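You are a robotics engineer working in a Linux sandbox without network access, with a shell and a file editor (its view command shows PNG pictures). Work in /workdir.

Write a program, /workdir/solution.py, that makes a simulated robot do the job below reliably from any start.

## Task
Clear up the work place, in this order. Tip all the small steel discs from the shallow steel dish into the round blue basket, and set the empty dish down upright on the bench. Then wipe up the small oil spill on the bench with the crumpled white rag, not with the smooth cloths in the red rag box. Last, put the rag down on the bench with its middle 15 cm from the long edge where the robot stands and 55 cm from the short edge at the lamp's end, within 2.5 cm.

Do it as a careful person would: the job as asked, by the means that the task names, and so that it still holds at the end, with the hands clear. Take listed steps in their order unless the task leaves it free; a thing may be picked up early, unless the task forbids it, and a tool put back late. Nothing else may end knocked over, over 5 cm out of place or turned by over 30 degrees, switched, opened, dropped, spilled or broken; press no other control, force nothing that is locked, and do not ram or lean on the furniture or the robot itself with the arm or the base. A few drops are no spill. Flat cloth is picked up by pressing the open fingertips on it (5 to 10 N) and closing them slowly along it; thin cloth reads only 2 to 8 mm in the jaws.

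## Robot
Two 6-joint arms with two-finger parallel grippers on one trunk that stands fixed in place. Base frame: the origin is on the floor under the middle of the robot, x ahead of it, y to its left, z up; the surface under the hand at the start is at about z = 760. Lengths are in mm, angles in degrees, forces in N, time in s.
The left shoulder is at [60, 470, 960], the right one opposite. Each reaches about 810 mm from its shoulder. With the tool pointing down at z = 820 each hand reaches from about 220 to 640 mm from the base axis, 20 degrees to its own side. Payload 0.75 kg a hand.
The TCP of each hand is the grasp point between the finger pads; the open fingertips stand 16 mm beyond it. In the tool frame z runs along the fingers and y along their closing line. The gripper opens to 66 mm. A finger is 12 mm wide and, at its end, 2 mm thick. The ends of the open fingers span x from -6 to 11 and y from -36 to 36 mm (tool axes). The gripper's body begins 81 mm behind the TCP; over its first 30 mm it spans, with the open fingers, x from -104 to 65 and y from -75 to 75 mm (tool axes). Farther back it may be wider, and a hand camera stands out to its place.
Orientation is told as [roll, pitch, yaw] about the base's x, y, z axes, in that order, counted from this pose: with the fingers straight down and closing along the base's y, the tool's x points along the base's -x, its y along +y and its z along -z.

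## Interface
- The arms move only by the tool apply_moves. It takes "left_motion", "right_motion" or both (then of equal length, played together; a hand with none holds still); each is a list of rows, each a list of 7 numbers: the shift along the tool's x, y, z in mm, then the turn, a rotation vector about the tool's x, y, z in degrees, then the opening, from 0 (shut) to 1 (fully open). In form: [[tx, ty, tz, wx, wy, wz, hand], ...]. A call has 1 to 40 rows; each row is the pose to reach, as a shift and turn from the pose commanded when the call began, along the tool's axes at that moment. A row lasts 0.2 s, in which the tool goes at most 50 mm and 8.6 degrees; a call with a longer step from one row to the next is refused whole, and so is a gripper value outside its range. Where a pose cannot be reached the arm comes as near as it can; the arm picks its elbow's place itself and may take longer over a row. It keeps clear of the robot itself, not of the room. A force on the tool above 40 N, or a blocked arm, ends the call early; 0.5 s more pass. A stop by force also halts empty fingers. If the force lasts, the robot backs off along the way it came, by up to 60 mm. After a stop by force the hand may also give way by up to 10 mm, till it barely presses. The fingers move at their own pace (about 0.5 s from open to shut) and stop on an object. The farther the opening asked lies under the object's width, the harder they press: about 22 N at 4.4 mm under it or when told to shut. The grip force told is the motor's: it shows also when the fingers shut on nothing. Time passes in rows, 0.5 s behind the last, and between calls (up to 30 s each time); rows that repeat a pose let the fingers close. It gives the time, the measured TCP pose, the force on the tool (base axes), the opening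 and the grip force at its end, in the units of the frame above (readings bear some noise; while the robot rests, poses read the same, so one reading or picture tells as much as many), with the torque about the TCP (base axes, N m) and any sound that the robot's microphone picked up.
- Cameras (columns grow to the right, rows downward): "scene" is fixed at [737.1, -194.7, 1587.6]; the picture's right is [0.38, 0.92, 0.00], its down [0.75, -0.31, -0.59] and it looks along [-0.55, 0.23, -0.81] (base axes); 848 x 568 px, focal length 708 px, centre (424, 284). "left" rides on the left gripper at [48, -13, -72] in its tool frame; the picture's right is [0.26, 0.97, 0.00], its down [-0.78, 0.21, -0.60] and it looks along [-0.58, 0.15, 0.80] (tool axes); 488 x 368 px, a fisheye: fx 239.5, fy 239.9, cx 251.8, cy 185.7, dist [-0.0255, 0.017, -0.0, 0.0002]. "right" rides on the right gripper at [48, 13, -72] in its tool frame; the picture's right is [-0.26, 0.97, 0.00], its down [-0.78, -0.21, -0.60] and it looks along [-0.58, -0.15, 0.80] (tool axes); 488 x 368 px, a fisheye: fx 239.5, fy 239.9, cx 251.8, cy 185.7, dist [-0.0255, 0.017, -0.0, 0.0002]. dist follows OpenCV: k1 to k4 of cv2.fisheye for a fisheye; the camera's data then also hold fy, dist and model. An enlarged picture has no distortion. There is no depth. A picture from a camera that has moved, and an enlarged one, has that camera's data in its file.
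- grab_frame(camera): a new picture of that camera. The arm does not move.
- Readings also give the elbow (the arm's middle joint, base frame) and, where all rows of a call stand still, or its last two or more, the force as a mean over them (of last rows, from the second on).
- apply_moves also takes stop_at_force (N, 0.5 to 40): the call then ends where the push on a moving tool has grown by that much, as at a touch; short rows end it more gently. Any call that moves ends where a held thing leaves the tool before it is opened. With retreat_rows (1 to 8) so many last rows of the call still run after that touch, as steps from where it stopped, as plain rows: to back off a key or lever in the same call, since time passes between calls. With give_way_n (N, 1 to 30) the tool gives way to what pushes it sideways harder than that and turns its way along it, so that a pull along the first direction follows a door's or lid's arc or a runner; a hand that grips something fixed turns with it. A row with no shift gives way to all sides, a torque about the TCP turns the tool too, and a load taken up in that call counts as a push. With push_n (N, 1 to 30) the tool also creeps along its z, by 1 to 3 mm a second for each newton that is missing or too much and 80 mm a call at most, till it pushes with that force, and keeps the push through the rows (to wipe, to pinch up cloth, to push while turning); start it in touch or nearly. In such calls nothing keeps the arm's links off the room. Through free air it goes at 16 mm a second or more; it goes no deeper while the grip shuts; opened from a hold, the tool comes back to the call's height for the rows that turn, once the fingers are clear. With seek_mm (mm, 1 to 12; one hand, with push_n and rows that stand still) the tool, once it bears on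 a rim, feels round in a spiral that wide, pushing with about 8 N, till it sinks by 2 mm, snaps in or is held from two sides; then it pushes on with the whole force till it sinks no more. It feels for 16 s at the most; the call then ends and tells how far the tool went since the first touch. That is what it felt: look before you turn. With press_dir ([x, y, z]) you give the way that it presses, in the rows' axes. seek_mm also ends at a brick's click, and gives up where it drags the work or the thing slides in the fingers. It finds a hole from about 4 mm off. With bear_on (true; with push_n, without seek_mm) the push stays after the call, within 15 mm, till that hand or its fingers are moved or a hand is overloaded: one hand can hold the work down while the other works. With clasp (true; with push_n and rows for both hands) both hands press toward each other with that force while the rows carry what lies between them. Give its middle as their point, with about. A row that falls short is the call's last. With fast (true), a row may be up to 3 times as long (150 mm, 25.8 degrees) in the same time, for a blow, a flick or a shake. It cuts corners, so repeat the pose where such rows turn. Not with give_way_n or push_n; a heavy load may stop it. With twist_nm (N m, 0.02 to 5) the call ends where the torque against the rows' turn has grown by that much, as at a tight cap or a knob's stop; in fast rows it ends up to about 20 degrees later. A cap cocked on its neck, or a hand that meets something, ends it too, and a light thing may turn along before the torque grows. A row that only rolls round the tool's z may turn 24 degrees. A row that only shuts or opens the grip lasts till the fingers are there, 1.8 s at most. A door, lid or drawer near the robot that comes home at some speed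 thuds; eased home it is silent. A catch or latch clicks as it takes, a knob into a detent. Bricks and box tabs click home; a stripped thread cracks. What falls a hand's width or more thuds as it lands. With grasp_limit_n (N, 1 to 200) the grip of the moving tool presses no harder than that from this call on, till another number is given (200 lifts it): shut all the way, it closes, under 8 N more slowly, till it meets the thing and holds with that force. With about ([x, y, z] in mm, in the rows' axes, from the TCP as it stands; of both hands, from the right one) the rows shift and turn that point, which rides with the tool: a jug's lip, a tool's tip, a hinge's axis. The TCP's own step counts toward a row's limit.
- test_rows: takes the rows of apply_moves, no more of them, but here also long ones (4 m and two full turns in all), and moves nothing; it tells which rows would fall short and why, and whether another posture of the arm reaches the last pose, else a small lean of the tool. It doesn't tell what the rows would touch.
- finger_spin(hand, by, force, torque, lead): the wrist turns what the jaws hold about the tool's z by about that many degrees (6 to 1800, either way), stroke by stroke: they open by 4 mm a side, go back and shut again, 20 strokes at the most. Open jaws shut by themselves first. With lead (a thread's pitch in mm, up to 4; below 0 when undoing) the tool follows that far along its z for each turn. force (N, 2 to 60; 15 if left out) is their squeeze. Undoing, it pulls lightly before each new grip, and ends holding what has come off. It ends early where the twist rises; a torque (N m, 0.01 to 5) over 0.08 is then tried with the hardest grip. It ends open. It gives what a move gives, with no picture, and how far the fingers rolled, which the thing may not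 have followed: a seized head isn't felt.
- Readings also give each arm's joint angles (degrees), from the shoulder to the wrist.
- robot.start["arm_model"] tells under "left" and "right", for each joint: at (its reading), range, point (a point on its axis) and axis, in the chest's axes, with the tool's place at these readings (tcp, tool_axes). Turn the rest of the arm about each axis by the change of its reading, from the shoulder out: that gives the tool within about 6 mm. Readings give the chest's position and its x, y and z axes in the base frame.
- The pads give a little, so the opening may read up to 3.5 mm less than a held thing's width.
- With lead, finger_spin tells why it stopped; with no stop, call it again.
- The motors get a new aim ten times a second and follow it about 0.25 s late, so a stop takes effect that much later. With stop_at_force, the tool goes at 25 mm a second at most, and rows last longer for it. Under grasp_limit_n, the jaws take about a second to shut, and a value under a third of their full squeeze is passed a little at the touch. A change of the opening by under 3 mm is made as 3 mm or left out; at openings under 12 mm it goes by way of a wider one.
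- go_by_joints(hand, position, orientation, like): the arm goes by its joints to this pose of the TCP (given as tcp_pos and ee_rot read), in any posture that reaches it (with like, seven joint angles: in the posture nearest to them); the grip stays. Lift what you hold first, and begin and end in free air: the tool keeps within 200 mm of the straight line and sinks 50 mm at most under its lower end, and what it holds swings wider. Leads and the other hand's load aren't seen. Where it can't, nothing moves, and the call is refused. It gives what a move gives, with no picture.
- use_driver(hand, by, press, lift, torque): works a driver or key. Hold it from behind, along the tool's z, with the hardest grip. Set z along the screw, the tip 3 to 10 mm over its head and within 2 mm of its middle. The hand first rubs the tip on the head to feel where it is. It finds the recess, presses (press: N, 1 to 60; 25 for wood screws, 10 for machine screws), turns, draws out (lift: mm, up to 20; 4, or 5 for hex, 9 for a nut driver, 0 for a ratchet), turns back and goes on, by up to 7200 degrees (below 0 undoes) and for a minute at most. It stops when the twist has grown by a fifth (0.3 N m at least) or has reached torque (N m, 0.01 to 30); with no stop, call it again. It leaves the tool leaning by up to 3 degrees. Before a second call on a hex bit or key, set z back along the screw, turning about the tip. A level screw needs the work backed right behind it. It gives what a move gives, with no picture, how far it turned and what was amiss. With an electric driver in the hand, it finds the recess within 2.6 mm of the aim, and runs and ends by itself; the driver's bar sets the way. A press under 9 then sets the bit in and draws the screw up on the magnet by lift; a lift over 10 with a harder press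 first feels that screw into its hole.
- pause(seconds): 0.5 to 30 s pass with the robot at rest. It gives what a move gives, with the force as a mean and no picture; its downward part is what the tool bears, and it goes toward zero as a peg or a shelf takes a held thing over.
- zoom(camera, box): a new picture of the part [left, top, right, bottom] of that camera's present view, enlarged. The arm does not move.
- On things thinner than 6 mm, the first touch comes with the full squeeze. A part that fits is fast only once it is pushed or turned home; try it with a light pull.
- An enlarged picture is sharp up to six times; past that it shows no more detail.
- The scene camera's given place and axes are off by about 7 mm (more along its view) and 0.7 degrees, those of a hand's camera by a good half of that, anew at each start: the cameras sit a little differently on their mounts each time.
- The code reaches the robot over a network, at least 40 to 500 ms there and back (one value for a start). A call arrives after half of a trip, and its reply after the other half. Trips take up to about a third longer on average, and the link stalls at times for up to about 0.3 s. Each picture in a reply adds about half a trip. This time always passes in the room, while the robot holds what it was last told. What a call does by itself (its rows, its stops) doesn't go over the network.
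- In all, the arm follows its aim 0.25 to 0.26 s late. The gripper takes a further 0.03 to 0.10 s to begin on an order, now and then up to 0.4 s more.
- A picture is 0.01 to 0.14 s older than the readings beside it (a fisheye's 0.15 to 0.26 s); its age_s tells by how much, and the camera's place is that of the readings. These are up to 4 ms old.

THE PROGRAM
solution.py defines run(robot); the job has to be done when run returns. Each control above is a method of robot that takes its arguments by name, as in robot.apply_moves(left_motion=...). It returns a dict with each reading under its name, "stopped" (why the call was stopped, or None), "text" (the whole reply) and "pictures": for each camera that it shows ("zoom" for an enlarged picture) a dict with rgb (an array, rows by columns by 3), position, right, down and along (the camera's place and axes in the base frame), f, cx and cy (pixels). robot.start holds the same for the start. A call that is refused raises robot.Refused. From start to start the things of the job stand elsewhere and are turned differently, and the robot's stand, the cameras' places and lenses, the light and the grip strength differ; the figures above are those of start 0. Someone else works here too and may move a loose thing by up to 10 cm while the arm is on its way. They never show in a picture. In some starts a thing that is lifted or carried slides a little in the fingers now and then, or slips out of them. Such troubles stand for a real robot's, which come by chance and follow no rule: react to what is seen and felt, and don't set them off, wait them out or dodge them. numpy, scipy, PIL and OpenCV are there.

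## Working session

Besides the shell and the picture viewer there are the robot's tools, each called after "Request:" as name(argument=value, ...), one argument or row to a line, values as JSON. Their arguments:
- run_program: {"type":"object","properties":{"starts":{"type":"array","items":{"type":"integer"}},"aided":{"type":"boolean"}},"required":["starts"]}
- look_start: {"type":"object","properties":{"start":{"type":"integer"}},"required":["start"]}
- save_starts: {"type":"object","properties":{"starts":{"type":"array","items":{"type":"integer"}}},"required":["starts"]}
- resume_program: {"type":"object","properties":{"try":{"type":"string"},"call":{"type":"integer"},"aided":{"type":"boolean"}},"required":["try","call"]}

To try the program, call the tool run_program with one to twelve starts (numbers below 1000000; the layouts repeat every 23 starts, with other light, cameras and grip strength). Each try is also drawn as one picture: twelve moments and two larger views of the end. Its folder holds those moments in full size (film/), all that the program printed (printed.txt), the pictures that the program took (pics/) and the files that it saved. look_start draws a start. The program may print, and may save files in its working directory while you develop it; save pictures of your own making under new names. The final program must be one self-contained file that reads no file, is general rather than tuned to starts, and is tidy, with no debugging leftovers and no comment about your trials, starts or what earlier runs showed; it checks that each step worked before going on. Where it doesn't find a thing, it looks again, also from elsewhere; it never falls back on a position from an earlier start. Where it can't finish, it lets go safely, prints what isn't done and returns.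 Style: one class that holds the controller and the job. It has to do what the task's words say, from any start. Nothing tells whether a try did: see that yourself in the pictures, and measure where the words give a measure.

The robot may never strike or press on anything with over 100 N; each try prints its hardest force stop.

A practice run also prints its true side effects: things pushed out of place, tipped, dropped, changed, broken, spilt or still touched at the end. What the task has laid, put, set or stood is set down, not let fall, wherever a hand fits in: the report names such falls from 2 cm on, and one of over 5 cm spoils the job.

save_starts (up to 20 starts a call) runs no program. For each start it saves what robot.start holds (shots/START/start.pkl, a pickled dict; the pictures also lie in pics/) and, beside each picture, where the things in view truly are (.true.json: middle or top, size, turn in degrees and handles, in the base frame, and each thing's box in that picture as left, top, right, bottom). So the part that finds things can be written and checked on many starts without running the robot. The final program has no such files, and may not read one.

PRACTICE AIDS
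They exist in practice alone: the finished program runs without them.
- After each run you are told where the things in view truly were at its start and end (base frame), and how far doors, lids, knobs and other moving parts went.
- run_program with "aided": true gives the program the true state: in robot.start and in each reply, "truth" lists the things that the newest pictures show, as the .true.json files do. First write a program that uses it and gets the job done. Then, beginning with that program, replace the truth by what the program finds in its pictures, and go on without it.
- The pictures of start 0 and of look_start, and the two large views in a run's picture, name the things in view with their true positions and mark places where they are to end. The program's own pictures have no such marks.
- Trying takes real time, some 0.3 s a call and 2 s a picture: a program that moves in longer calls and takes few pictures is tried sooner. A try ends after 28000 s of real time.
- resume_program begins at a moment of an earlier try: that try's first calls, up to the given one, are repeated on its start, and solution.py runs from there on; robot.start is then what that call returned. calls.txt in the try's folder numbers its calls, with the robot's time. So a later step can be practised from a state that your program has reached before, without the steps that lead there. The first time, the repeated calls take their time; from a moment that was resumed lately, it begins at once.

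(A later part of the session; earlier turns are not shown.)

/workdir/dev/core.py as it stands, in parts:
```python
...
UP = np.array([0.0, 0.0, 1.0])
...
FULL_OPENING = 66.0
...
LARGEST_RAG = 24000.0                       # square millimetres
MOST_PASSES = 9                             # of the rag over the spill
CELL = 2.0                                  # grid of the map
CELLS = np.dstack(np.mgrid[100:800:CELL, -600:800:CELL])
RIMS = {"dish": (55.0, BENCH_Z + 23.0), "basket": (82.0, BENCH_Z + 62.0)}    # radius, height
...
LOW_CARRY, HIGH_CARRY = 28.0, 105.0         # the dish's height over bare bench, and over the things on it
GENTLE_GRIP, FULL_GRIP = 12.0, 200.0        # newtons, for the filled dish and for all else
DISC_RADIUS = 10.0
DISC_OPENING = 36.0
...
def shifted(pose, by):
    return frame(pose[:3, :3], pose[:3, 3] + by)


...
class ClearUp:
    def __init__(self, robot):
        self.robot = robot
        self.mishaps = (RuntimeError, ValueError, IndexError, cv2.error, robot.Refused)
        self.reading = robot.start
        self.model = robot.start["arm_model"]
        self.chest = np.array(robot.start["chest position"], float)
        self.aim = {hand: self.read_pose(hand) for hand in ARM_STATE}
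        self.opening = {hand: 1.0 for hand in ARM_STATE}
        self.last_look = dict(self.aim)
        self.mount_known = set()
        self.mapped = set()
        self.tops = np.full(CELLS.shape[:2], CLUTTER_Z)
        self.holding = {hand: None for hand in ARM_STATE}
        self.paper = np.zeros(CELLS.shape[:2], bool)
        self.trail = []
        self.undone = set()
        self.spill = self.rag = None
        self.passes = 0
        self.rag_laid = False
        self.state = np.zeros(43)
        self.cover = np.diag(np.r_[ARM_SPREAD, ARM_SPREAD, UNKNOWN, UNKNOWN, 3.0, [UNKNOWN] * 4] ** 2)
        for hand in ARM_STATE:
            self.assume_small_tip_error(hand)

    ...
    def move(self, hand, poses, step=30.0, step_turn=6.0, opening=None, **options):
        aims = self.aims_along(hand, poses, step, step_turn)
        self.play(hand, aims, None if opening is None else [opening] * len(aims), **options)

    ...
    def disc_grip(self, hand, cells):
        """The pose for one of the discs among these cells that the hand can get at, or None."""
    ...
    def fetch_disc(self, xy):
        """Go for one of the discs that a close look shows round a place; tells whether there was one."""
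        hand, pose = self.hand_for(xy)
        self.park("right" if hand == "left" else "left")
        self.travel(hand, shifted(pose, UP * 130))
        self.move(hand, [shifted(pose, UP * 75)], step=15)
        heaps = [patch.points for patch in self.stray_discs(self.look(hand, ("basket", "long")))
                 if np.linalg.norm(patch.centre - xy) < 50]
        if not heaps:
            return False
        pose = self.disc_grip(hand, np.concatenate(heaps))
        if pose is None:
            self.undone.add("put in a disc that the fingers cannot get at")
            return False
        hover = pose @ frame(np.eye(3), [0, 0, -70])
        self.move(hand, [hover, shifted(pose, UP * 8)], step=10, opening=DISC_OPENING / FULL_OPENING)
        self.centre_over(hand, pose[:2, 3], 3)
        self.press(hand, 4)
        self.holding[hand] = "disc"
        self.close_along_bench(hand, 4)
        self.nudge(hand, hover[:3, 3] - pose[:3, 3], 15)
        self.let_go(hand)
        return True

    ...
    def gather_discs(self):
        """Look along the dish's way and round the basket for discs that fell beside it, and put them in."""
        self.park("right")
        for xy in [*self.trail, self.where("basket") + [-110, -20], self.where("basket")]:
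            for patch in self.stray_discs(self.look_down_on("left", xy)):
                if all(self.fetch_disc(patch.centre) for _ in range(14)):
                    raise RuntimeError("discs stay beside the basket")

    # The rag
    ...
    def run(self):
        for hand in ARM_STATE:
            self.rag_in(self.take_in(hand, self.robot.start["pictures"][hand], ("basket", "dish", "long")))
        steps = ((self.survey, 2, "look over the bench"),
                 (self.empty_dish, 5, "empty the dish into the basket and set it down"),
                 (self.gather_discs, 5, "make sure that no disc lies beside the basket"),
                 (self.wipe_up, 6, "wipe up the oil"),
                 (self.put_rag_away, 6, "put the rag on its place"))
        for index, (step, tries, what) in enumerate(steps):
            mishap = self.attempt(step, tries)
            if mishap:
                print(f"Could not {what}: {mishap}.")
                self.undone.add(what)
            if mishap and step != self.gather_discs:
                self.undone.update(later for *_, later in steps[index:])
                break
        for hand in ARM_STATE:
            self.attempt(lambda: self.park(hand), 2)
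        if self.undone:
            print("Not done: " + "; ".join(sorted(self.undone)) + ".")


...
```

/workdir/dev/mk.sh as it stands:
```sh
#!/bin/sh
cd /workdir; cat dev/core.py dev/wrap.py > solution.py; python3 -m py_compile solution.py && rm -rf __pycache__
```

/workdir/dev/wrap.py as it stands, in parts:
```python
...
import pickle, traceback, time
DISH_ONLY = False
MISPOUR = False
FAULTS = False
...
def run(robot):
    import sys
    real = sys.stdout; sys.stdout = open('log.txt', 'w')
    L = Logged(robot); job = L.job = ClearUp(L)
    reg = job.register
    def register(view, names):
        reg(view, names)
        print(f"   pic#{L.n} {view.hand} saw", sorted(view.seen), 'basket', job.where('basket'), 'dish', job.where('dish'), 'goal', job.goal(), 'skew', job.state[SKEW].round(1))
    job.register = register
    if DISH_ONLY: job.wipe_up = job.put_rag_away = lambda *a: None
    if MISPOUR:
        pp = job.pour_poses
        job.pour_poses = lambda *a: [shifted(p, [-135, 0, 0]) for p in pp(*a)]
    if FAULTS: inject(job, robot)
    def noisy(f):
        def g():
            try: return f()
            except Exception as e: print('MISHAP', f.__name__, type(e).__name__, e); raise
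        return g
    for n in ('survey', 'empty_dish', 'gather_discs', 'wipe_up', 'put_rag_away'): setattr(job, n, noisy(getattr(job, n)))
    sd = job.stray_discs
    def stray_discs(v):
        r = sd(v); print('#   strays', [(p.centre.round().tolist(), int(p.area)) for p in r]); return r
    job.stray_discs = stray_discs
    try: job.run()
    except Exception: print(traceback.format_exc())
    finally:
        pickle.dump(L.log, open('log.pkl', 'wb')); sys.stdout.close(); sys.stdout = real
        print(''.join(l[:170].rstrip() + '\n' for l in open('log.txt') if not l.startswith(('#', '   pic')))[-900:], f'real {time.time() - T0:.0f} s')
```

```bash
cd /workdir; cp dev/core_033.py solution.py; for s in 1 9; do echo == $s; cat runs/036_start$s/log.txt | cut -c1-150; done
```

```text
== 1
MISHAP RuntimeError stopped in row 3 (left hand): the held thing left the tool; the commanded pose is now the 
left [295.3  48.  760.6] rel [ -3.7   1.   -0.4 -33.7  -4.4  -0.6] roll 0.1 pitch 0.4 w 18.7 True
left [326.5  -9.1 761.3] rel [ 6.4 -1.1 -0.6  4.7 10.  -1.2] roll 0.7 pitch -7.5 w 18.7 True
left [316.6  23.9 761.1] rel [ -5.5   3.    0.2 -14.5   9.9  -0.8] roll 0.4 pitch 0.0 w 18.5 True
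left [321.9  36.9 759.6] rel [ -8.2   0.9  -1.4 -28.3   6.4  -1.5] roll 0.1 pitch 0.1 w 0.0 False
left [331.9  38.1 759.4] rel [ -6.1   0.6  -2.6 -18.3   5.1  -1.6] roll 0.3 pitch 0.1 w 18.4 True
left [354.8  38.5 761.9] rel [ 6.6  2.9 -1.9 -9.8 -8.5  5.1] roll 0.6 pitch -23.5 w 18.5 True
left [358.6  19.5 761.3] rel [ 3.9  2.7 -2.4 -3.2  6.3  1.8] roll 0.9 pitch -23.6 w 18.4 True
left [366.2  16.9 762. ] rel [ 2.2  3.2 -0.2 -4.2 46.8  4.3] roll 0.6 pitch -31.8 w 17.5 False
left [367.   11.7 760.7] rel [ 2.1  5.5 -1.7 -4.4 52.1  2.5] roll 0.1 pitch -32.0 w 0.0 False
== 9
MISHAP RuntimeError stopped in row 6 (left hand): the held thing left the tool; the commanded pose is now the 
MISHAP RuntimeError stopped in row 6 (left hand): the held thing left the tool; the commanded pose is now the 
MISHAP RuntimeError stopped in row 7 (left hand): the held thing left the tool; the commanded pose is now the 
MISHAP RuntimeError stopped in row 5 (left hand): the held thing left the tool; the commanded pose is now the 
MISHAP RuntimeError stopped in row 5 (left hand): the held thing left the tool; the commanded pose is now the 
left [305.1  31.  757.1] rel [ -1.9   2.   -3.9 -66.6  31.7  -3.8] roll 0.4 pitch 0.2 w 18.8 True
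left [391.5  45.7 760.3] rel [ 7.2  5.4 -3.7 16.5 18.7 -5.1] roll 0.7 pitch -15.6 w 18.3 True
left [372.1  50.9 759.2] rel [ 8.5  5.  -2.9 21.2 24.5 -5.5] roll 0.3 pitch -7.5 w 18.8 True
left [414.9  73.5 762.4] rel [ 7.8  5.  -4.3 14.3 13.2 -7. ] roll 0.4 pitch -31.4 w 18.7 True
left [396.7  80.9 760.8] rel [  8.7   5.4  -2.5  28.6   5.3 -10. ] roll 0.5 pitch -15.0 w 18.6 True
left [376.5 102.4 760.4] rel [ 6.5  5.9 -1.4 11.9  2.8 -3.1] roll 0.6 pitch -7.6 w 0.0 False
left [358.7  77.4 762.9] rel [ 0.2  3.8  1.9 14.5 17.4  1. ] roll 0.2 pitch 0.2 w 0.0 False
left [358.1  72.6 761.5] rel [-3.   2.8  0.4 15.1 12.6 -1.3] roll 0.3 pitch 0.6 w 0.0 False
left [360.8  73.8 760. ] rel [-1.2  2.9 -1.  16.  13.1 -0.8] roll 0.2 pitch 0.6 w 18.7 False
left [454.7 139.3 761.2] rel [ 11.9  -1.4  -4.9 -68.9  -4.9  24.6] roll -0.2 pitch -23.4 w 18.6 False
left [316.8  99.7 756.6] rel [ -2.1   0.1  -4.4 -20.4   5.6  -5.5] roll -0.0 pitch 0.4 w 18.7 False
left [334.6  78.7 757.3] rel [ 5.6 -0.1 -5.5 13.   7.7 -5.5] roll -0.4 pitch -7.4 w 18.6 True
left [329.8  97.3 757. ] rel [ -2.4   1.   -4.  -57.2  47.7  -4.3] roll 0.0 pitch 0.3 w 18.5 False
left [312.1  92.7 758. ] rel [ -0.2  -0.7  -3.  -86.8  27.1  -3.3] roll 0.1 pitch 0.2 w 18.7 True
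left [410.4  72.6 761. ] rel [  8.6   3.3  -5.2 -42.    3.9  21.1] roll 0.6 pitch -31.4 w 18.1 False
```

```bash
cd /workdir/dev; python3 - <<'E'
s=open('core.py').read()
s=s.replace('''        pose = self.disc_grip(hand, np.concatenate(heaps))
        if pose is None:
''','''        pose = self.disc_grip(hand, np.concatenate(heaps))
        self.fetches += 1
        if pose is None or self.fetches > MOST_FETCHES:
''')
s=s.replace('''        self.move(hand, [hover, shifted(pose, UP * 8)], step=10, opening=DISC_OPENING / FULL_OPENING)
''','''        self.move(hand, [hover, shifted(pose, UP * 8)], step=10, opening=DISC_OPENING / FULL_OPENING,
                  grasp_limit_n=GENTLE_GRIP)
''')
s=s.replace('''                if all(self.fetch_disc(patch.centre) for _ in range(14)):
                    raise RuntimeError("discs stay beside the basket")
''','''                while self.fetch_disc(patch.centre):
                    pass
''')
s=s.replace('''MOST_PASSES = 9                             # of the rag over the spill
''','''MOST_PASSES = 9                             # of the rag over the spill
MOST_FETCHES = 24                           # of discs from beside the basket
''')
s=s.replace("        self.passes = 0\n","        self.passes = self.fetches = 0\n")
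s=s.replace("# newtons, for the filled dish and for all else","# newtons, for the steel things and for the rag")
open('core.py','w').write(s)
E
cat core.py exp3.py > ../solution.py
```

```text
(no output)
```

Request:
run_program(
  starts=[1,9,4,15],
  aided=true,
)

```text
start 1: the program ran to its end; ended at 416 s after 265 calls; force stops 2, the hardest at 40 N; side effects: none; picture: runs/037_start1/film.png
truly, at the start (base frame, mm): steel sample dish middle [273.0, 178.0, 772.0], turned -14.0 degrees; blue basket middle [445.0, 40.0, 793.0], turned -90.0 degrees; sample disc middle [285.0, 175.0, 765.0], turned 83.0 degrees; sample disc middle [270.0, 190.0, 765.0], turned 83.0 degrees; sample disc middle [265.0, 169.0, 765.0], turned 48.0 degrees; sample disc middle [305.0, 170.0, 765.0], turned 20.0 degrees; sample disc middle [299.0, 198.0, 765.0], turned -7.0 degrees; sample disc middle [274.0, 211.0, 765.0], turned 32.0 degrees; sample disc middle [248.0, 199.0, 765.0], turned 35.0 degrees; sample disc middle [241.0, 171.0, 765.0], turned -8.0 degrees; sample disc middle [258.0, 149.0, 765.0], turned -8.0 degrees; sample disc middle [287.0, 148.0, 765.0], turned 106.0 degrees; green bench top top [635.0, -650.0, 760.0], turned -90.0 degrees; white rag middle [313.0, -197.0, 768.0], its own corners [[227.0, -219.0, 760.0], [348.0, -282.0, 760.0], [387.0, -169.0, 764.0], [282.0, -105.0, 760.0]], 76% lying open; lamp dimmer middle [582.0, 244.0, 794.0], turned -5.0 degrees; dimmer dial middle [557.0, 136.0, 797.0], turned to 0.0 degrees (shut 0.0, open 270.0)
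truly, at the end (base frame, mm): steel sample dish middle [410.0, 435.0, 772.0], turned -29.0 degrees; blue basket middle [452.0, 40.0, 793.0], turned -86.0 degrees; sample disc middle [457.0, 27.0, 767.0], turned -96.0 degrees; sample disc middle [434.0, 45.0, 767.0], turned 166.0 degrees; sample disc middle [440.0, 61.0, 767.0], turned 4.0 degrees; sample disc middle [449.0, 34.0, 770.0], turned -16.0 degrees; sample disc middle [376.0, -10.0, 761.0], turned -108.0 degrees; sample disc middle [427.0, 46.0, 767.0], turned 111.0 degrees; sample disc middle [419.0, 52.0, 767.0], turned 119.0 degrees; sample disc middle [431.0, 26.0, 765.0], turned -58.0 degrees; green bench top top [635.0, -650.0, 760.0], turned -90.0 degrees; white rag middle [313.0, -197.0, 768.0], its own corners [[227.0, -219.0, 760.0], [348.0, -282.0, 760.0], [387.0, -169.0, 764.0], [282.0, -105.0, 760.0]], 76% lying open; steel disc middle [316.0, -377.0, 764.0], turned -14.0 degrees; steel disc middle [320.0, -369.0, 761.0], turned -67.0 degrees; steel disc middle [336.0, -377.0, 764.0], turned 27.0 degrees; steel disc middle [313.0, -390.0, 763.0], turned -11.0 degrees
truly, parts that move: dimmer dial turns from 0 (shut) to 270 (open) degrees: 0 at the start, 0 to 0 on the way, 0 at the end
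Could not make sure that no disc lies beside the basket: stopped in row 5 (left hand): the force on the tool passed its limit at 40 N (the readings are from after the stop); the commanded pose is now the measured one.
Not done: make sure that no disc lies beside the basket; put in a disc that the fingers cannot get at.
tries 11 laid 6 real 488

start 9: the program ran to its end; ended at 357 s after 193 calls; force stops 0; side effects: none; picture: runs/037_start9/film.png
truly, at the start (base frame, mm): steel sample dish middle [374.0, 263.0, 772.0], turned -146.0 degrees; blue basket middle [495.0, 90.0, 793.0], turned -90.0 degrees; sample disc middle [364.0, 256.0, 765.0], turned -50.0 degrees; sample disc middle [385.0, 258.0, 765.0], turned -49.0 degrees; sample disc middle [373.0, 275.0, 765.0], turned -84.0 degrees; sample disc middle [347.0, 245.0, 765.0], turned -112.0 degrees; sample disc middle [371.0, 230.0, 765.0], turned -140.0 degrees; sample disc middle [398.0, 241.0, 765.0], turned -100.0 degrees; sample disc middle [406.0, 267.0, 765.0], turned -97.0 degrees; sample disc middle [391.0, 291.0, 765.0], turned -141.0 degrees; sample disc middle [362.0, 293.0, 765.0], turned -140.0 degrees; sample disc middle [343.0, 273.0, 765.0], turned -26.0 degrees; green bench top top [685.0, -600.0, 760.0], turned -90.0 degrees; white rag middle [363.0, -147.0, 768.0], its own corners [[277.0, -169.0, 760.0], [399.0, -232.0, 760.0], [437.0, -118.0, 764.0], [332.0, -55.0, 760.0]], 76% lying open; dimmer dial middle [607.0, 186.0, 797.0], turned to 0.0 degrees (shut 0.0, open 270.0); steel disc middle [370.0, -319.0, 761.0], turned -67.0 degrees
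truly, at the end (base frame, mm): steel sample dish middle [471.0, 476.0, 772.0], turned -140.0 degrees; blue basket middle [505.0, 86.0, 793.0], turned -89.0 degrees; sample disc middle [435.0, 92.0, 761.0], turned -33.0 degrees; sample disc middle [486.0, 98.0, 766.0], turned -111.0 degrees; sample disc middle [505.0, 74.0, 768.0], turned -149.0 degrees; sample disc middle [505.0, 87.0, 771.0], turned -53.0 degrees; sample disc middle [490.0, 97.0, 768.0], turned 110.0 degrees; sample disc middle [511.0, 79.0, 773.0], turned -12.0 degrees; green bench top top [685.0, -600.0, 760.0], turned -90.0 degrees; white rag middle [363.0, -147.0, 768.0], its own corners [[277.0, -169.0, 760.0], [399.0, -232.0, 760.0], [437.0, -118.0, 764.0], [332.0, -55.0, 760.0]], 76% lying open; steel disc middle [345.0, -351.0, 763.0], turned -57.0 degrees; steel disc middle [343.0, -365.0, 761.0], turned -53.0 degrees; steel disc middle [353.0, -334.0, 761.0], turned -59.0 degrees; steel disc middle [367.0, -327.0, 764.0], turned -14.0 degrees; steel disc middle [363.0, -340.0, 763.0], turned -11.0 degrees; steel disc middle [349.0, -374.0, 763.0], turned -39.0 degrees
truly, parts that move: dimmer dial turns from 0 (shut) to 270 (open) degrees: 0 at the start, 0 to 0 on the way, 0 at the end
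Not done: put in a disc that the fingers cannot get at.
tries 8 laid 5 real 408

start 4: the program ran to its end; ended at 427 s after 251 calls; force stops 1, the hardest at 40 N; side effects: none; picture: runs/037_start4/film.png
truly, at the start (base frame, mm): steel sample dish middle [308.0, 223.0, 772.0], turned 52.0 degrees; blue basket middle [445.0, 40.0, 793.0], turned -90.0 degrees; sample disc middle [316.0, 233.0, 765.0], turned 149.0 degrees; sample disc middle [296.0, 225.0, 765.0], turned 149.0 degrees; sample disc middle [313.0, 212.0, 765.0], turned 114.0 degrees; sample disc middle [328.0, 249.0, 765.0], turned 86.0 degrees; sample disc middle [300.0, 255.0, 765.0], turned 59.0 degrees; sample disc middle [279.0, 237.0, 765.0], turned 98.0 degrees; sample disc middle [279.0, 208.0, 765.0], turned 101.0 degrees; sample disc middle [301.0, 191.0, 765.0], turned 58.0 degrees; sample disc middle [329.0, 198.0, 765.0], turned 58.0 degrees; sample disc middle [341.0, 223.0, 765.0], turned 172.0 degrees; green bench top top [635.0, -650.0, 760.0], turned -90.0 degrees; white rag middle [313.0, -197.0, 768.0], its own corners [[227.0, -219.0, 760.0], [348.0, -282.0, 760.0], [387.0, -169.0, 764.0], [282.0, -105.0, 760.0]], 76% lying open; dimmer dial middle [557.0, 136.0, 797.0], turned to 0.0 degrees (shut 0.0, open 270.0); small red box middle [594.0, -72.0, 798.0], turned -98.0 degrees
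truly, at the end (base frame, mm): steel sample dish middle [417.0, 437.0, 772.0], turned 40.0 degrees; blue basket middle [456.0, 35.0, 793.0], turned -82.0 degrees; sample disc middle [449.0, 36.0, 772.0], turned -29.0 degrees; sample disc middle [429.0, 57.0, 767.0], turned 3.0 degrees; sample disc middle [429.0, 55.0, 769.0], turned -15.0 degrees; sample disc middle [456.0, 37.0, 766.0], turned 120.0 degrees; sample disc middle [445.0, 43.0, 774.0], turned 121.0 degrees; sample disc middle [453.0, 34.0, 768.0], turned 123.0 degrees; sample disc middle [458.0, 36.0, 765.0], turned 152.0 degrees; sample disc middle [440.0, 50.0, 769.0], turned 100.0 degrees; sample disc middle [452.0, 35.0, 769.0], turned 49.0 degrees; white rag middle [313.0, -197.0, 768.0], its own corners [[227.0, -219.0, 760.0], [348.0, -282.0, 760.0], [387.0, -169.0, 764.0], [282.0, -105.0, 760.0]], 76% lying open; steel disc middle [316.0, -377.0, 764.0], turned -14.0 degrees; steel disc middle [336.0, -377.0, 764.0], turned 27.0 degrees; steel disc middle [320.0, -369.0, 761.0], turned -67.0 degrees; steel disc middle [313.0, -390.0, 763.0], turned -11.0 degrees
truly, parts that move: dimmer dial turns from 0 (shut) to 270 (open) degrees: 0 at the start, 0 to 0 on the way, 0 at the end
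tries 12 laid 8 real 506

start 15: the program ran to its end; ended at 483 s after 289 calls; force stops 0; side effects: sample disc on the floor; picture: runs/037_start15/film.png
truly, at the start (base frame, mm): steel sample dish middle [421.0, 211.0, 772.0], turned -91.0 degrees; blue basket middle [495.0, 40.0, 793.0], turned -90.0 degrees; sample disc middle [421.0, 199.0, 765.0], turned 6.0 degrees; sample disc middle [432.0, 217.0, 765.0], turned 6.0 degrees; sample disc middle [411.0, 217.0, 765.0], turned -29.0 degrees; sample disc middle [420.0, 178.0, 765.0], turned -57.0 degrees; sample disc middle [446.0, 190.0, 765.0], turned -85.0 degrees; sample disc middle [453.0, 218.0, 765.0], turned -45.0 degrees; sample disc middle [436.0, 240.0, 765.0], turned -42.0 degrees; sample disc middle [407.0, 240.0, 765.0], turned -86.0 degrees; sample disc middle [389.0, 219.0, 765.0], turned -85.0 degrees; sample disc middle [395.0, 191.0, 765.0], turned 29.0 degrees; green bench top top [685.0, -650.0, 760.0], turned -90.0 degrees; white rag middle [363.0, -197.0, 768.0], its own corners [[277.0, -219.0, 760.0], [398.0, -282.0, 760.0], [437.0, -169.0, 764.0], [332.0, -105.0, 760.0]], 76% lying open; steel disc middle [370.0, -369.0, 761.0], turned -67.0 degrees; steel disc middle [366.0, -377.0, 764.0], turned -14.0 degrees
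truly, at the end (base frame, mm): blue basket middle [496.0, 41.0, 793.0], turned -90.0 degrees; sample disc middle [480.0, 56.0, 767.0], turned 149.0 degrees; sample disc middle [498.0, 44.0, 769.0], turned -142.0 degrees; sample disc middle [509.0, 36.0, 768.0], turned -59.0 degrees; sample disc middle [522.0, 22.0, 766.0], turned -114.0 degrees; sample disc middle [486.0, 47.0, 766.0], turned 125.0 degrees; sample disc middle [514.0, 32.0, 766.0], turned -114.0 degrees; sample disc middle [416.0, 64.0, 761.0], turned 133.0 degrees; green bench top top [685.0, -650.0, 760.0], turned -90.0 degrees; white rag middle [363.0, -197.0, 768.0], its own corners [[277.0, -219.0, 760.0], [398.0, -282.0, 760.0], [437.0, -169.0, 764.0], [332.0, -105.0, 760.0]], 76% lying open; steel disc middle [366.0, -377.0, 764.0], turned -14.0 degrees; steel disc middle [353.0, -384.0, 761.0], turned -59.0 degrees; steel disc middle [345.0, -401.0, 763.0], turned -57.0 degrees; steel disc middle [363.0, -390.0, 763.0], turned -11.0 degrees; steel disc middle [370.0, -369.0, 761.0], turned -67.0 degrees; steel disc middle [386.0, -377.0, 764.0], turned 27.0 degrees
truly, parts that move: dimmer dial turns from 0 (shut) to 270 (open) degrees: 0 at the start, 0 to 0 on the way, 0 at the end
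Not done: put in a disc that the fingers cannot get at.
tries 15 laid 7 real 535
```

```bash
cd /workdir; cp dev/core_033.py solution.py; for s in 1 9 4 15; do echo == $s; cat runs/037_start$s/log.txt | sed 's/rel.*roll/roll/' | cut -c1-150; done
```

```text
== 1
MISHAP RuntimeError stopped in row 13 (left hand): the held thing left the tool; the commanded pose is now the
MISHAP RuntimeError stopped in row 2 (left hand): the held thing left the tool; the commanded pose is now the 
MISHAP RuntimeError stopped in row 8 (left hand): the force on the tool passed its limit at 40 N (the readings
MISHAP Refused it found no way there; nothing moved
MISHAP RuntimeError stopped in row 5 (left hand): the force on the tool passed its limit at 40 N (the readings
left [298.1  62.1 758.2] roll 0.2 pitch 0.0 w 19.1 True
left [321.7  49.  759.2] roll 0.2 pitch -0.0 w 19.4 True
left [294.   63.4 758.3] roll 0.1 pitch 0.6 w 19.1 False
left [360.2  26.1 759.7] roll 0.8 pitch -23.6 w 19.3 True
left [343.1  -6.8 758. ] roll 0.3 pitch -7.8 w 19.3 True
left [321.8  17.9 757.7] roll 0.9 pitch 0.5 w 19.3 False
left [294.4  45.3 760.6] roll 0.5 pitch 0.8 w 19.3 True
left [356.2  14.7 761.2] roll 0.7 pitch -23.7 w 19.1 True
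left [356.4 -28.8 757.2] roll 0.3 pitch 0.1 w 19.1 False
right [380.7 -15.3 762.2] roll -0.7 pitch -23.5 w 0.0 False
left [351.6 -30.8 757.8] roll 0.4 pitch -0.1 w 19.1 False
== 9
MISHAP RuntimeError stopped in row 4 (left hand): the held thing left the tool; the commanded pose is now the 
MISHAP RuntimeError stopped in row 16 (left hand): the held thing left the tool; the commanded pose is now the
left [420.9  99.2 762.7] roll 0.4 pitch -32.0 w 19.1 True
left [419.   47.  761.1] roll 0.5 pitch -15.8 w 19.1 True
left [418.3  75.  762.3] roll 0.8 pitch -31.9 w 18.8 False
left [412.6  74.4 760.3] roll 0.6 pitch -23.2 w 19.2 True
left [385.1  56.2 759.3] roll 0.2 pitch -7.6 w 0.0 False
left [347.3  99.7 758.7] roll 0.0 pitch 0.5 w 19.4 True
left [361.2  63.2 758.7] roll 0.7 pitch -0.1 w 19.1 False
left [366.2  87.4 757.7] roll 0.2 pitch 0.4 w 19.2 True
== 4
MISHAP RuntimeError stopped in row 2 (left hand): the force on the tool passed its limit at 40 N (the readings
MISHAP RuntimeError stopped in row 14 (left hand): the held thing left the tool; the commanded pose is now the
left [296.1  -4.9 756.1] roll 0.6 pitch 0.3 w 19.2 True
left [309.3  70.5 757.6] roll 0.4 pitch 0.3 w 19.4 True
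left [320.3  18.  757.3] roll 0.3 pitch 0.0 w 19.2 True
left [319.5  49.6 757.2] roll 0.3 pitch 0.1 w 19.4 True
left [360.7  23.8 762.7] roll 0.8 pitch -31.9 w 0.0 False
left [347.9  49.2 760.1] roll 0.5 pitch -15.5 w 0.0 False
left [345.7  58.2 759.9] roll 0.6 pitch -15.8 w 19.0 True
left [329.1  40.9 758.5] roll 0.7 pitch 0.3 w 0.0 False
left [325.1  21.9 757.2] roll 0.2 pitch 0.1 w 19.4 True
left [360.7  18.  762.3] roll 0.8 pitch -31.7 w 19.4 True
left [346.3  42.3 758.8] roll 0.9 pitch -15.6 w 19.0 False
left [368.4  46.  758.8] roll 0.9 pitch -31.6 w 19.0 True
== 15
MISHAP RuntimeError stopped in row 4 (left hand): the held thing left the tool; the commanded pose is now the 
left [390.   79.6 762.3] roll 0.4 pitch -7.6 w 0.7 False
left [387.5  83.8 763.6] roll 0.3 pitch -15.9 w 0.0 False
left [409.1  36.6 763.8] roll 0.6 pitch -31.6 w 19.0 True
left [390.1  38.1 765.8] roll 0.7 pitch -15.7 w 0.0 False
left [393.5  78.9 763.1] roll 0.1 pitch -7.4 w 19.0 True
left [353.6  50.5 764.7] roll 0.5 pitch -7.2 w 6.5 False
left [342.1  67.  757.5] roll 0.0 pitch 0.5 w 19.0 True
left [338.2  54.6 758.3] roll 0.4 pitch 0.8 w 0.0 False
left [347.2  47.2 757.6] roll 0.2 pitch 0.1 w 0.3 False
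left [368.9  54.  761.7] roll -0.0 pitch -0.0 w 0.0 False
left [369.2  54.6 761.3] roll -0.1 pitch 0.2 w 0.0 False
left [383.4  46.9 759.3] roll 0.9 pitch -7.6 w 19.4 True
left [355.8  42.6 757.9] roll 0.1 pitch 0.5 w 19.0 True
left [363.4  25.8 757.8] roll 0.5 pitch 0.1 w 19.0 True
left [401.   17.5 757.8] roll 1.0 pitch -23.8 w 19.0 True
```

```bash
cd /workdir/dev; sed -i 's/^DISH_ONLY = False/DISH_ONLY = True/; s/^MISPOUR = False/MISPOUR = True/; s/\[-135, 0, 0\]/[-125, -25, 0]/' wrap.py; sh mk.sh
```

```text
(no output)
```

Request:
run_program(
  starts=[1,4],
  aided=true,
)

```text
start 1: the program ran to its end; ended at 458 s after 280 calls; force stops 0; side effects: none; picture: runs/038_start1/film.png
truly, at the start (base frame, mm): steel sample dish middle [273.0, 178.0, 772.0], turned -14.0 degrees; blue basket middle [445.0, 40.0, 793.0], turned -90.0 degrees; sample disc middle [285.0, 175.0, 765.0], turned 83.0 degrees; sample disc middle [270.0, 190.0, 765.0], turned 83.0 degrees; sample disc middle [265.0, 169.0, 765.0], turned 48.0 degrees; sample disc middle [305.0, 170.0, 765.0], turned 20.0 degrees; sample disc middle [299.0, 198.0, 765.0], turned -7.0 degrees; sample disc middle [274.0, 211.0, 765.0], turned 32.0 degrees; sample disc middle [248.0, 199.0, 765.0], turned 35.0 degrees; sample disc middle [241.0, 171.0, 765.0], turned -8.0 degrees; sample disc middle [258.0, 149.0, 765.0], turned -8.0 degrees; sample disc middle [287.0, 148.0, 765.0], turned 106.0 degrees; green bench top top [635.0, -650.0, 760.0], turned -90.0 degrees; white rag middle [313.0, -197.0, 768.0], its own corners [[227.0, -219.0, 760.0], [348.0, -282.0, 760.0], [387.0, -169.0, 764.0], [282.0, -105.0, 760.0]], 76% lying open; lamp dimmer middle [582.0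, 244.0, 794.0], turned -5.0 degrees; dimmer dial middle [557.0, 136.0, 797.0], turned to 0.0 degrees (shut 0.0, open 270.0)
truly, at the end (base frame, mm): steel sample dish middle [414.0, 431.0, 772.0], turned -27.0 degrees; blue basket middle [447.0, 38.0, 793.0], turned -89.0 degrees; sample disc middle [428.0, 55.0, 767.0], turned 104.0 degrees; sample disc middle [325.0, 47.0, 761.0], turned -35.0 degrees; sample disc middle [454.0, 20.0, 765.0], turned 66.0 degrees; sample disc middle [299.0, 67.0, 761.0], turned -25.0 degrees; sample disc middle [452.0, 10.0, 766.0], turned -74.0 degrees; sample disc middle [442.0, 39.0, 770.0], turned -96.0 degrees; sample disc middle [438.0, 41.0, 768.0], turned 19.0 degrees; sample disc middle [422.0, 64.0, 767.0], turned 61.0 degrees; green bench top top [635.0, -650.0, 760.0], turned -90.0 degrees; white rag middle [313.0, -197.0, 768.0], its own corners [[227.0, -219.0, 760.0], [348.0, -282.0, 760.0], [387.0, -169.0, 764.0], [282.0, -105.0, 760.0]], 76% lying open; steel disc middle [316.0, -377.0, 764.0], turned -14.0 degrees; steel disc middle [320.0, -369.0, 761.0], turned -67.0 degrees; steel disc middle [336.0, -377.0, 764.0], turned 27.0 degrees; steel disc middle [313.0, -390.0, 763.0], turned -11.0 degrees
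truly, parts that move: dimmer dial turns from 0 (shut) to 270 (open) degrees: 0 at the start, 0 to 0 on the way, 0 at the end
MISHAP gather_discs RuntimeError stopped in row 13 (left hand): the held thing left the tool; the commanded pose is now the measured one
MISHAP gather_discs RuntimeError stopped in row 4 (left hand): the held thing left the tool; the commanded pose is now the measured one
MISHAP gather_discs RuntimeError stopped in row 10 (left hand): the held thing left the tool; the commanded pose is now the measured one
MISHAP gather_discs RuntimeError stopped in row 5 (left hand): the held thing left the tool; the commanded pose is now the measured one
MISHAP gather_discs RuntimeError stopped in row 4 (left hand): the held thing left the tool; the commanded pose is now the measured one
Could not make sure that no disc lies beside the basket: stopped in row 4 (left hand): the held thing left the tool; the commanded pose is now the measured one.
Not done: make sure that no disc lies beside the basket.
 real 494 s

start 4: the program ran to its end; ended at 408 s after 236 calls; force stops 1, the hardest at 40 N; side effects: sample disc on the floor; picture: runs/038_start4/film.png
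truly, at the start (base frame, mm): steel sample dish middle [308.0, 223.0, 772.0], turned 52.0 degrees; blue basket middle [445.0, 40.0, 793.0], turned -90.0 degrees; sample disc middle [316.0, 233.0, 765.0], turned 149.0 degrees; sample disc middle [296.0, 225.0, 765.0], turned 149.0 degrees; sample disc middle [313.0, 212.0, 765.0], turned 114.0 degrees; sample disc middle [328.0, 249.0, 765.0], turned 86.0 degrees; sample disc middle [300.0, 255.0, 765.0], turned 59.0 degrees; sample disc middle [279.0, 237.0, 765.0], turned 98.0 degrees; sample disc middle [279.0, 208.0, 765.0], turned 101.0 degrees; sample disc middle [301.0, 191.0, 765.0], turned 58.0 degrees; sample disc middle [329.0, 198.0, 765.0], turned 58.0 degrees; sample disc middle [341.0, 223.0, 765.0], turned 172.0 degrees; green bench top top [635.0, -650.0, 760.0], turned -90.0 degrees; white rag middle [313.0, -197.0, 768.0], its own corners [[227.0, -219.0, 760.0], [348.0, -282.0, 760.0], [387.0, -169.0, 764.0], [282.0, -105.0, 760.0]], 76% lying open; dimmer dial middle [557.0, 136.0, 797.0], turned to 0.0 degrees (shut 0.0, open 270.0); small red box middle [594.0, -72.0, 798.0], turned -98.0 degrees
truly, at the end (base frame, mm): steel sample dish middle [417.0, 438.0, 772.0], turned 42.0 degrees; blue basket middle [438.0, 13.0, 793.0], turned -93.0 degrees; sample disc middle [425.0, 30.0, 765.0], turned 89.0 degrees; sample disc middle [371.0, 46.0, 761.0], turned -82.0 degrees; sample disc middle [428.0, 6.0, 767.0], turned 153.0 degrees; sample disc middle [364.0, 44.0, 762.0], turned 91.0 degrees; sample disc middle [445.0, 12.0, 767.0], turned 159.0 degrees; sample disc middle [390.0, 77.0, 761.0], turned -18.0 degrees; sample disc middle [429.0, 23.0, 768.0], turned 57.0 degrees; sample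 disc middle [431.0, -5.0, 767.0], turned 108.0 degrees; white rag middle [313.0, -197.0, 768.0], its own corners [[227.0, -219.0, 760.0], [348.0, -282.0, 760.0], [387.0, -169.0, 764.0], [282.0, -105.0, 760.0]], 76% lying open; steel disc middle [316.0, -377.0, 764.0], turned -14.0 degrees; steel disc middle [336.0, -377.0, 764.0], turned 27.0 degrees; steel disc middle [320.0, -369.0, 761.0], turned -67.0 degrees; steel disc middle [313.0, -390.0, 763.0], turned -11.0 degrees; steel disc middle [346.0, -364.0, 761.0], turned -9.0 degrees
truly, parts that move: dimmer dial turns from 0 (shut) to 270 (open) degrees: 0 at the start, 0 to 0 on the way, 0 at the end
MISHAP gather_discs RuntimeError stopped in row 11 (left hand): the held thing left the tool; the commanded pose is now the measured one
MISHAP gather_discs RuntimeError stopped in row 2 (left hand): the force on the tool passed its limit at 40 N (the readings are from after the stop); the commanded pose i
MISHAP gather_discs RuntimeError a thing lies out of reach
MISHAP gather_discs RuntimeError a thing lies out of reach
MISHAP gather_discs RuntimeError a thing lies out of reach
Could not make sure that no disc lies beside the basket: a thing lies out of reach.
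Not done: make sure that no disc lies beside the basket; put in a disc that the fingers cannot get at.
 real 410 s
```

```bash
cd /workdir; cp dev/core_033.py solution.py; for s in 1 4; do echo == $s; grep -B4 MISHAP runs/038_start$s/log.txt | grep -v "pic#\|strays" | cut -c1-190; done
```

```text
== 1
#135 220.0 [ 266] press<close_along_bench  l true [337.7   8.5 774.8] read [338.9, 9.8, 777.5] F [-8. 16.  9.] w 19.1 10.3  
#136 221.7 [ 269] nudge<fetch_disc         l true [325.4  16.  812.1] read [327.3, 17.9, 815.0] F [-1.  3. -8.] w 19.1 10.8  
#137 222.7 [ 270] nudge<rise               l true [326.4  12.3 860.7] read [328.6, 14.8, 863.6] F [-2.  3. -9.] w 19.1 10.3  
#138 226.7 [ 273] lay_disc_in<let_go       l true [437.   37.4 832.9] read [437.5, 40.7, 834.4] F [ 0. -2. -0.] w 0.0 1.3 stopped in row 13 (left hand): the held thing left the tool; the com
MISHAP gather_discs RuntimeError stopped in row 13 (left hand): the held thing left the tool; the commanded pose is now the measured one
--
#168 276.1 [ 318] press<close_along_bench  l true [306.2  22.5 775.8] read [306.5, 29.2, 774.3] F [ 6. -6. 11.] w 18.7 10.0  
#169 278.3 [ 320] nudge<fetch_disc         l true [310.5  31.9 818.5] read [311.5, 39.1, 816.9] F [-3.  2. -9.] w 18.4 11.0  
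#170 279.5 [ 321] nudge<rise               l true [311.8  29.  870.8] read [313.3, 36.3, 869.0] F [-1.  2. -9.] w 18.4 10.8  
#171 281.5 [ 323] lay_disc_in<let_go       l true [346.7  30.4 890.8] read [348.4, 37.3, 889.7] F [ 3. -6.  2.] w 0.0 6.3 stopped in row 4 (left hand): the held thing left the tool; the comm
MISHAP gather_discs RuntimeError stopped in row 4 (left hand): the held thing left the tool; the commanded pose is now the measured one
--
#211 346.2 [ 384] press<close_along_bench  l true [301.3  61.8 774.2] read [303.8, 67.0, 774.9] F [-4.  4.  9.] w 19.1 9.7  
#212 347.9 [ 386] nudge<fetch_disc         l true [295.9  71.2 819.7] read [299.5, 77.2, 820.4] F [-3.  2. -9.] w 19.1 10.0  
#213 349.1 [ 387] nudge<rise               l true [297.4  68.  869.6] read [301.5, 74.5, 870.2] F [-0.  3. -9.] w 19.4 10.4  
#214 352.3 [ 390] lay_disc_in<let_go       l true [440.2  35.5 861.4] read [443.0, 41.2, 862.6] F [-15.  17.  -4.] w 0.0 0.0 stopped in row 10 (left hand): the held thing left the tool; the 
MISHAP gather_discs RuntimeError stopped in row 10 (left hand): the held thing left the tool; the commanded pose is now the measured one
--
#228 375.1 [ 410] press<close_along_bench  l true [311.2  37.4 773.5] read [314.1, 42.3, 775.0] F [-3.  7. 10.] w 19.3 10.9  
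#229 376.8 [ 412] nudge<fetch_disc         l true [306.2  43.7 815.3] read [309.9, 49.3, 816.7] F [-1.  3. -9.] w 19.1 11.1  
#230 377.8 [ 413] nudge<rise               l true [307.9  39.5 866.1] read [312.0, 45.5, 867.4] F [-1.  2. -9.] w 19.1 10.6  
#231 380.1 [ 415] lay_disc_in<let_go       l true [354.8  35.8 886.7] read [358.4, 41.8, 888.0] F [ 3. -5.  1.] w 0.0 0.1 stopped in row 5 (left hand): the held thing left the tool; the comm
MISHAP gather_discs RuntimeError stopped in row 5 (left hand): the held thing left the tool; the commanded pose is now the measured one
--
#274 448.6 [ 485] press<close_along_bench  l true [337.8  28.2 775.9] read [339.4, 30.4, 777.6] F [-4.  5. 10.] w 18.5 9.6  
#275 450.3 [ 487] nudge<fetch_disc         l true [322.6  40.5 821. ] read [325.3, 43.7, 822.7] F [  9. -16.  -6.] w 18.5 10.1  
#276 451.5 [ 489] nudge<rise               l true [319.2  42.4 866.3] read [322.8, 46.5, 867.9] F [ 0.  3. -9.] w 18.5 9.6  
#277 453.4 [ 491] lay_disc_in<let_go       l true [395.9  38.7 885.4] read [399.5, 44.6, 886.2] F [ 5. -6.  2.] w 0.0 5.4 stopped in row 4 (left hand): the held thing left the tool; the comm
MISHAP gather_discs RuntimeError stopped in row 4 (left hand): the held thing left the tool; the commanded pose is now the measured one
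== 4
#62  99.7 [ 137] press<close_along_bench  l true [449.7 164.5 774. ] read [456.6, 168.1, 775.2] F [-6.  6. 10.] w 18.4 9.6  
#63 101.4 [ 139] nudge<fetch_disc         l true [444.  168.6 817.7] read [451.1, 172.8, 818.6] F [ -3.   2. -10.] w 18.4 9.9  
#64 102.6 [ 140] nudge<rise               l true [446.5 166.3 867.5] read [453.7, 170.9, 868.3] F [-3.  1. -8.] w 18.4 10.0  
#65 106.6 [ 143] lay_disc_in<let_go       l true [418.5  12.7 841.5] read [427.3, 15.2, 842.9] F [-12.  15.  -3.] w 0.0 25.7 stopped in row 11 (left hand): the held thing left the tool; the 
MISHAP gather_discs RuntimeError stopped in row 11 (left hand): the held thing left the tool; the commanded pose is now the measured one
--
#168 302.3 [ 323] lay_disc_in<let_go       l true [420.6   9.8 800.7] read [429.7, 11.5, 802.3] F [ 4. -5.  6.] w 19.0 10.0  
#169 304.4 [ 324] set_jaws<lay_disc_in     l true [419.2  11.2 795.5] read [428.4, 12.8, 797.0] F [-14.  17.   2.] w 35.5 0.0  
#170 306.0 [ 325] nudge<rise               l true [417.   13.8 863.3] read [426.3, 15.5, 864.6] F [-6.  7. -8.] w 35.5 0.1  
#171 307.3 [ 326] set_jaws<let_go          l true [417.8  12.8 870.3] read [427.1, 14.5, 871.7] F [-9. 12.  1.] w 66.0 0.1 stopped in row 2 (left hand): the force on the tool passed its limi
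MISHAP gather_discs RuntimeError stopped in row 2 (left hand): the force on the tool passed its limit at 40 N (the readings are from after the stop); the commanded pose is now the measured o
--
#174 310.4 [ 328] travel<park              r true [ 299.1 -330.5 1045.9] read [311.7, -334.7, 1044.2] F [ 0.  0. -0.] w 66.0 0.0  stops so far: 1, the hardest at 40 N
#175 313.1 [ 330] travel<look_down_on      l true [263.1 235.6 972.1] read [270.5, 238.7, 971.3] F [  9. -12.   4.] w 66.0 0.0  stops so far: 1, the hardest at 40 N
MISHAP gather_discs RuntimeError a thing lies out of reach
--
#226 396.9 [ 399] travel<fetch_disc        l true [354.2  43.8 885.5] read [362.3, 42.4, 888.6] F [ 10. -19.  -2.] w 66.0 0.1  stops so far: 1, the hardest at 40 N
#227 398.4 [ 400] fetch_disc<gather_discs  l true [355.8  43.1 851.5] read [362.9, 41.0, 854.6] F [ 2. -5.  7.] w 66.0 0.1  stops so far: 1, the hardest at 40 N
MISHAP gather_discs RuntimeError a thing lies out of reach
--
#231 402.5 [ 404] travel<park              r true [ 299.2 -330.6 1045.6] read [311.9, -334.7, 1043.9] F [1. 1. 1.] w 66.0 0.0  stops so far: 1, the hardest at 40 N
#232 404.1 [ 405] travel<look_down_on      l true [264.7 233.7 971.2] read [273.2, 236.7, 970.9] F [  9. -12.   0.] w 66.0 0.0  stops so far: 1, the hardest at 40 N
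MISHAP gather_discs RuntimeError a thing lies out of reach
```

```bash
cd /workdir/dev; sed -i 's/^DISH_ONLY = True/DISH_ONLY = False/; s/^MISPOUR = True/MISPOUR = False/' wrap.py; python3 - <<'E'
s=open('core.py').read()
s=s.replace("# newtons, for the steel things and for the rag","# newtons: for the filled dish and single discs; for all else")
s=s.replace('(self.gather_discs, 5, "make sure','(self.gather_discs, 10, "make sure')
open('core.py','w').write(s)
E
awk 'length>120' core.py; diff core_033.py core.py; python3 -m pyflakes core.py 2>&1 | head; cp core.py core_039.py; cp core.py ../solution.py
```

```text
29a30
> MOST_FETCHES = 24                           # of discs from beside the basket
40c41
< FINGERS = np.array([[x, y, z] for xs, ys, z in (((-18, 33), (-68, 68), -42), ((0,), (-50, 50), -12))
---
> FINGERS = np.array([[x, y, z] for xs, ys, z in (((-18, 33), (-68, 0, 68), -42), ((0,), (-50, 0, 50), -12))
47c48
< GENTLE_GRIP, FULL_GRIP = 12.0, 200.0        # newtons, for the filled dish and for all else
---
> GENTLE_GRIP, FULL_GRIP = 12.0, 200.0        # newtons: for the filled dish and single discs; for all else
280,281c281,282
< def outermost_disc(points):
<     """The middle of the disc that lies most by itself among these cells."""
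---
> def discs_among(points):
>     """The middles of the discs that these cells show; those that lie most by themselves come first."""
283c284,291
<     return points[np.argmax(np.sum((apart < DISC_RADIUS) - 0.2 * (apart < 2 * DISC_RADIUS), axis=1))]
---
>     fit = np.sum((apart < DISC_RADIUS) - 0.2 * (apart < 2 * DISC_RADIUS), axis=1)
>     return [points[i] for i in np.argsort(-fit) if fit[i] == fit[apart[i] < DISC_RADIUS].max()]
> 
> 
> def under_fingertips(points, pose):
>     """How many of these cells lie where the fingertips come down beside a disc."""
>     tips = place(pose, [[0, side * DISC_OPENING / 2, TIP_LENGTH] for side in (-1, 1)])[:, :2]
>     return np.sum(np.linalg.norm(points[:, None] - tips, axis=2) < 7)
304c312
<         self.passes = 0
---
>         self.passes = self.fetches = 0
770,771c778,783
<     def reaching(self, hand, xy, spare):
<         """The easiest pose with the fingertips on a place, the hand clear of things and reach to spare, or None."""
---
>     def lack_of_room(self, room, pose):
>         """By how much the open hand comes too near to things in this pose."""
>         return max(3 - self.clearance(room, place(pose, np.r_[HAND, FINGERS])), 0)
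> 
>     def reaching(self, hand, xy, spare, hindrance):
>         """The easiest pose with both fingertips on a place, the hand clear of things and reach to spare, or None."""
775,779c787,791
<             for swing in (0, -30, 30, -60, 60, -90, 90):
<                 axes = self.facing(hand, xy, 0, pitch)[:3, :3] @ turn(UP * swing)
<                 pose = frame(axes, np.r_[xy, BENCH_Z] - TIP_LENGTH * axes[:, 2])
<                 lack = max(3 - self.clearance(room, place(pose, np.r_[HAND, FINGERS])), 0)
<                 poses.append((10 * lack + abs(pitch) + abs(swing) / 6, pose))
---
>             for swing in (0, 30, -30, 60, -60, 90, -90):
>                 axes = self.facing(hand, xy, 0, pitch, swing)[:3, :3]
>                 lowest_corner = [np.clip(-pitch, -4, 9), 0, TIP_LENGTH]
>                 pose = frame(axes, np.r_[xy, BENCH_Z] - axes @ lowest_corner)
>                 poses.append((10 * self.lack_of_room(room, pose) + hindrance(pose) + abs(pitch) + abs(swing) / 6, pose))
787c799
<     def hand_for(self, xy, hands=("left", "right"), spare=20.0):
---
>     def hand_for(self, xy, hands=("left", "right"), spare=20.0, hindrance=lambda pose: 0):
790c802
<             pose = self.reaching(hand, xy, spare)
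---
>             pose = self.reaching(hand, xy, spare, hindrance)
970a983,991
>     def disc_grip(self, hand, cells):
>         """The pose for one of the discs among these cells that the hand can get at, or None."""
>         room = self.room(FLAT_Z)
>         for middle in discs_among(cells):
>             pose = self.reaching(hand, middle, 0, lambda pose: under_fingertips(cells, pose))
>             if pose is not None and not self.lack_of_room(room, pose):
>                 return pose
>         return None
> 
977c998
<         discs = [outermost_disc(patch.points) for patch in self.stray_discs(self.look(hand, ("basket", "long")))
---
>         heaps = [patch.points for patch in self.stray_discs(self.look(hand, ("basket", "long")))
979,982c1000,1005
<         free = [disc for disc in discs if self.inside("basket", disc) < -DISC_RADIUS]
<         if not free:
<             if discs:
<                 self.undone.add("put in a disc that lies under the basket's rim")
---
>         if not heaps:
>             return False
>         pose = self.disc_grip(hand, np.concatenate(heaps))
>         self.fetches += 1
>         if pose is None or self.fetches > MOST_FETCHES:
>             self.undone.add("put in a disc that the fingers cannot get at")
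984d1006
<         pose = self.hand_for(free[0], [hand])[1]
986c1008,1009
<         self.move(hand, [hover, shifted(pose, UP * 8)], step=10, opening=DISC_OPENING / FULL_OPENING)
---
>         self.move(hand, [hover, shifted(pose, UP * 8)], step=10, opening=DISC_OPENING / FULL_OPENING,
>                   grasp_limit_n=GENTLE_GRIP)
1009,1010c1032,1033
<                 if all(self.fetch_disc(patch.centre) for _ in range(14)):
<                     raise RuntimeError("discs stay beside the basket")
---
>                 while self.fetch_disc(patch.centre):
>                     pass
1177c1200
<                  (self.gather_discs, 5, "make sure that no disc lies beside the basket"),
---
>                  (self.gather_discs, 10, "make sure that no disc lies beside the basket"),
python3.13: No module named pyflakes
```

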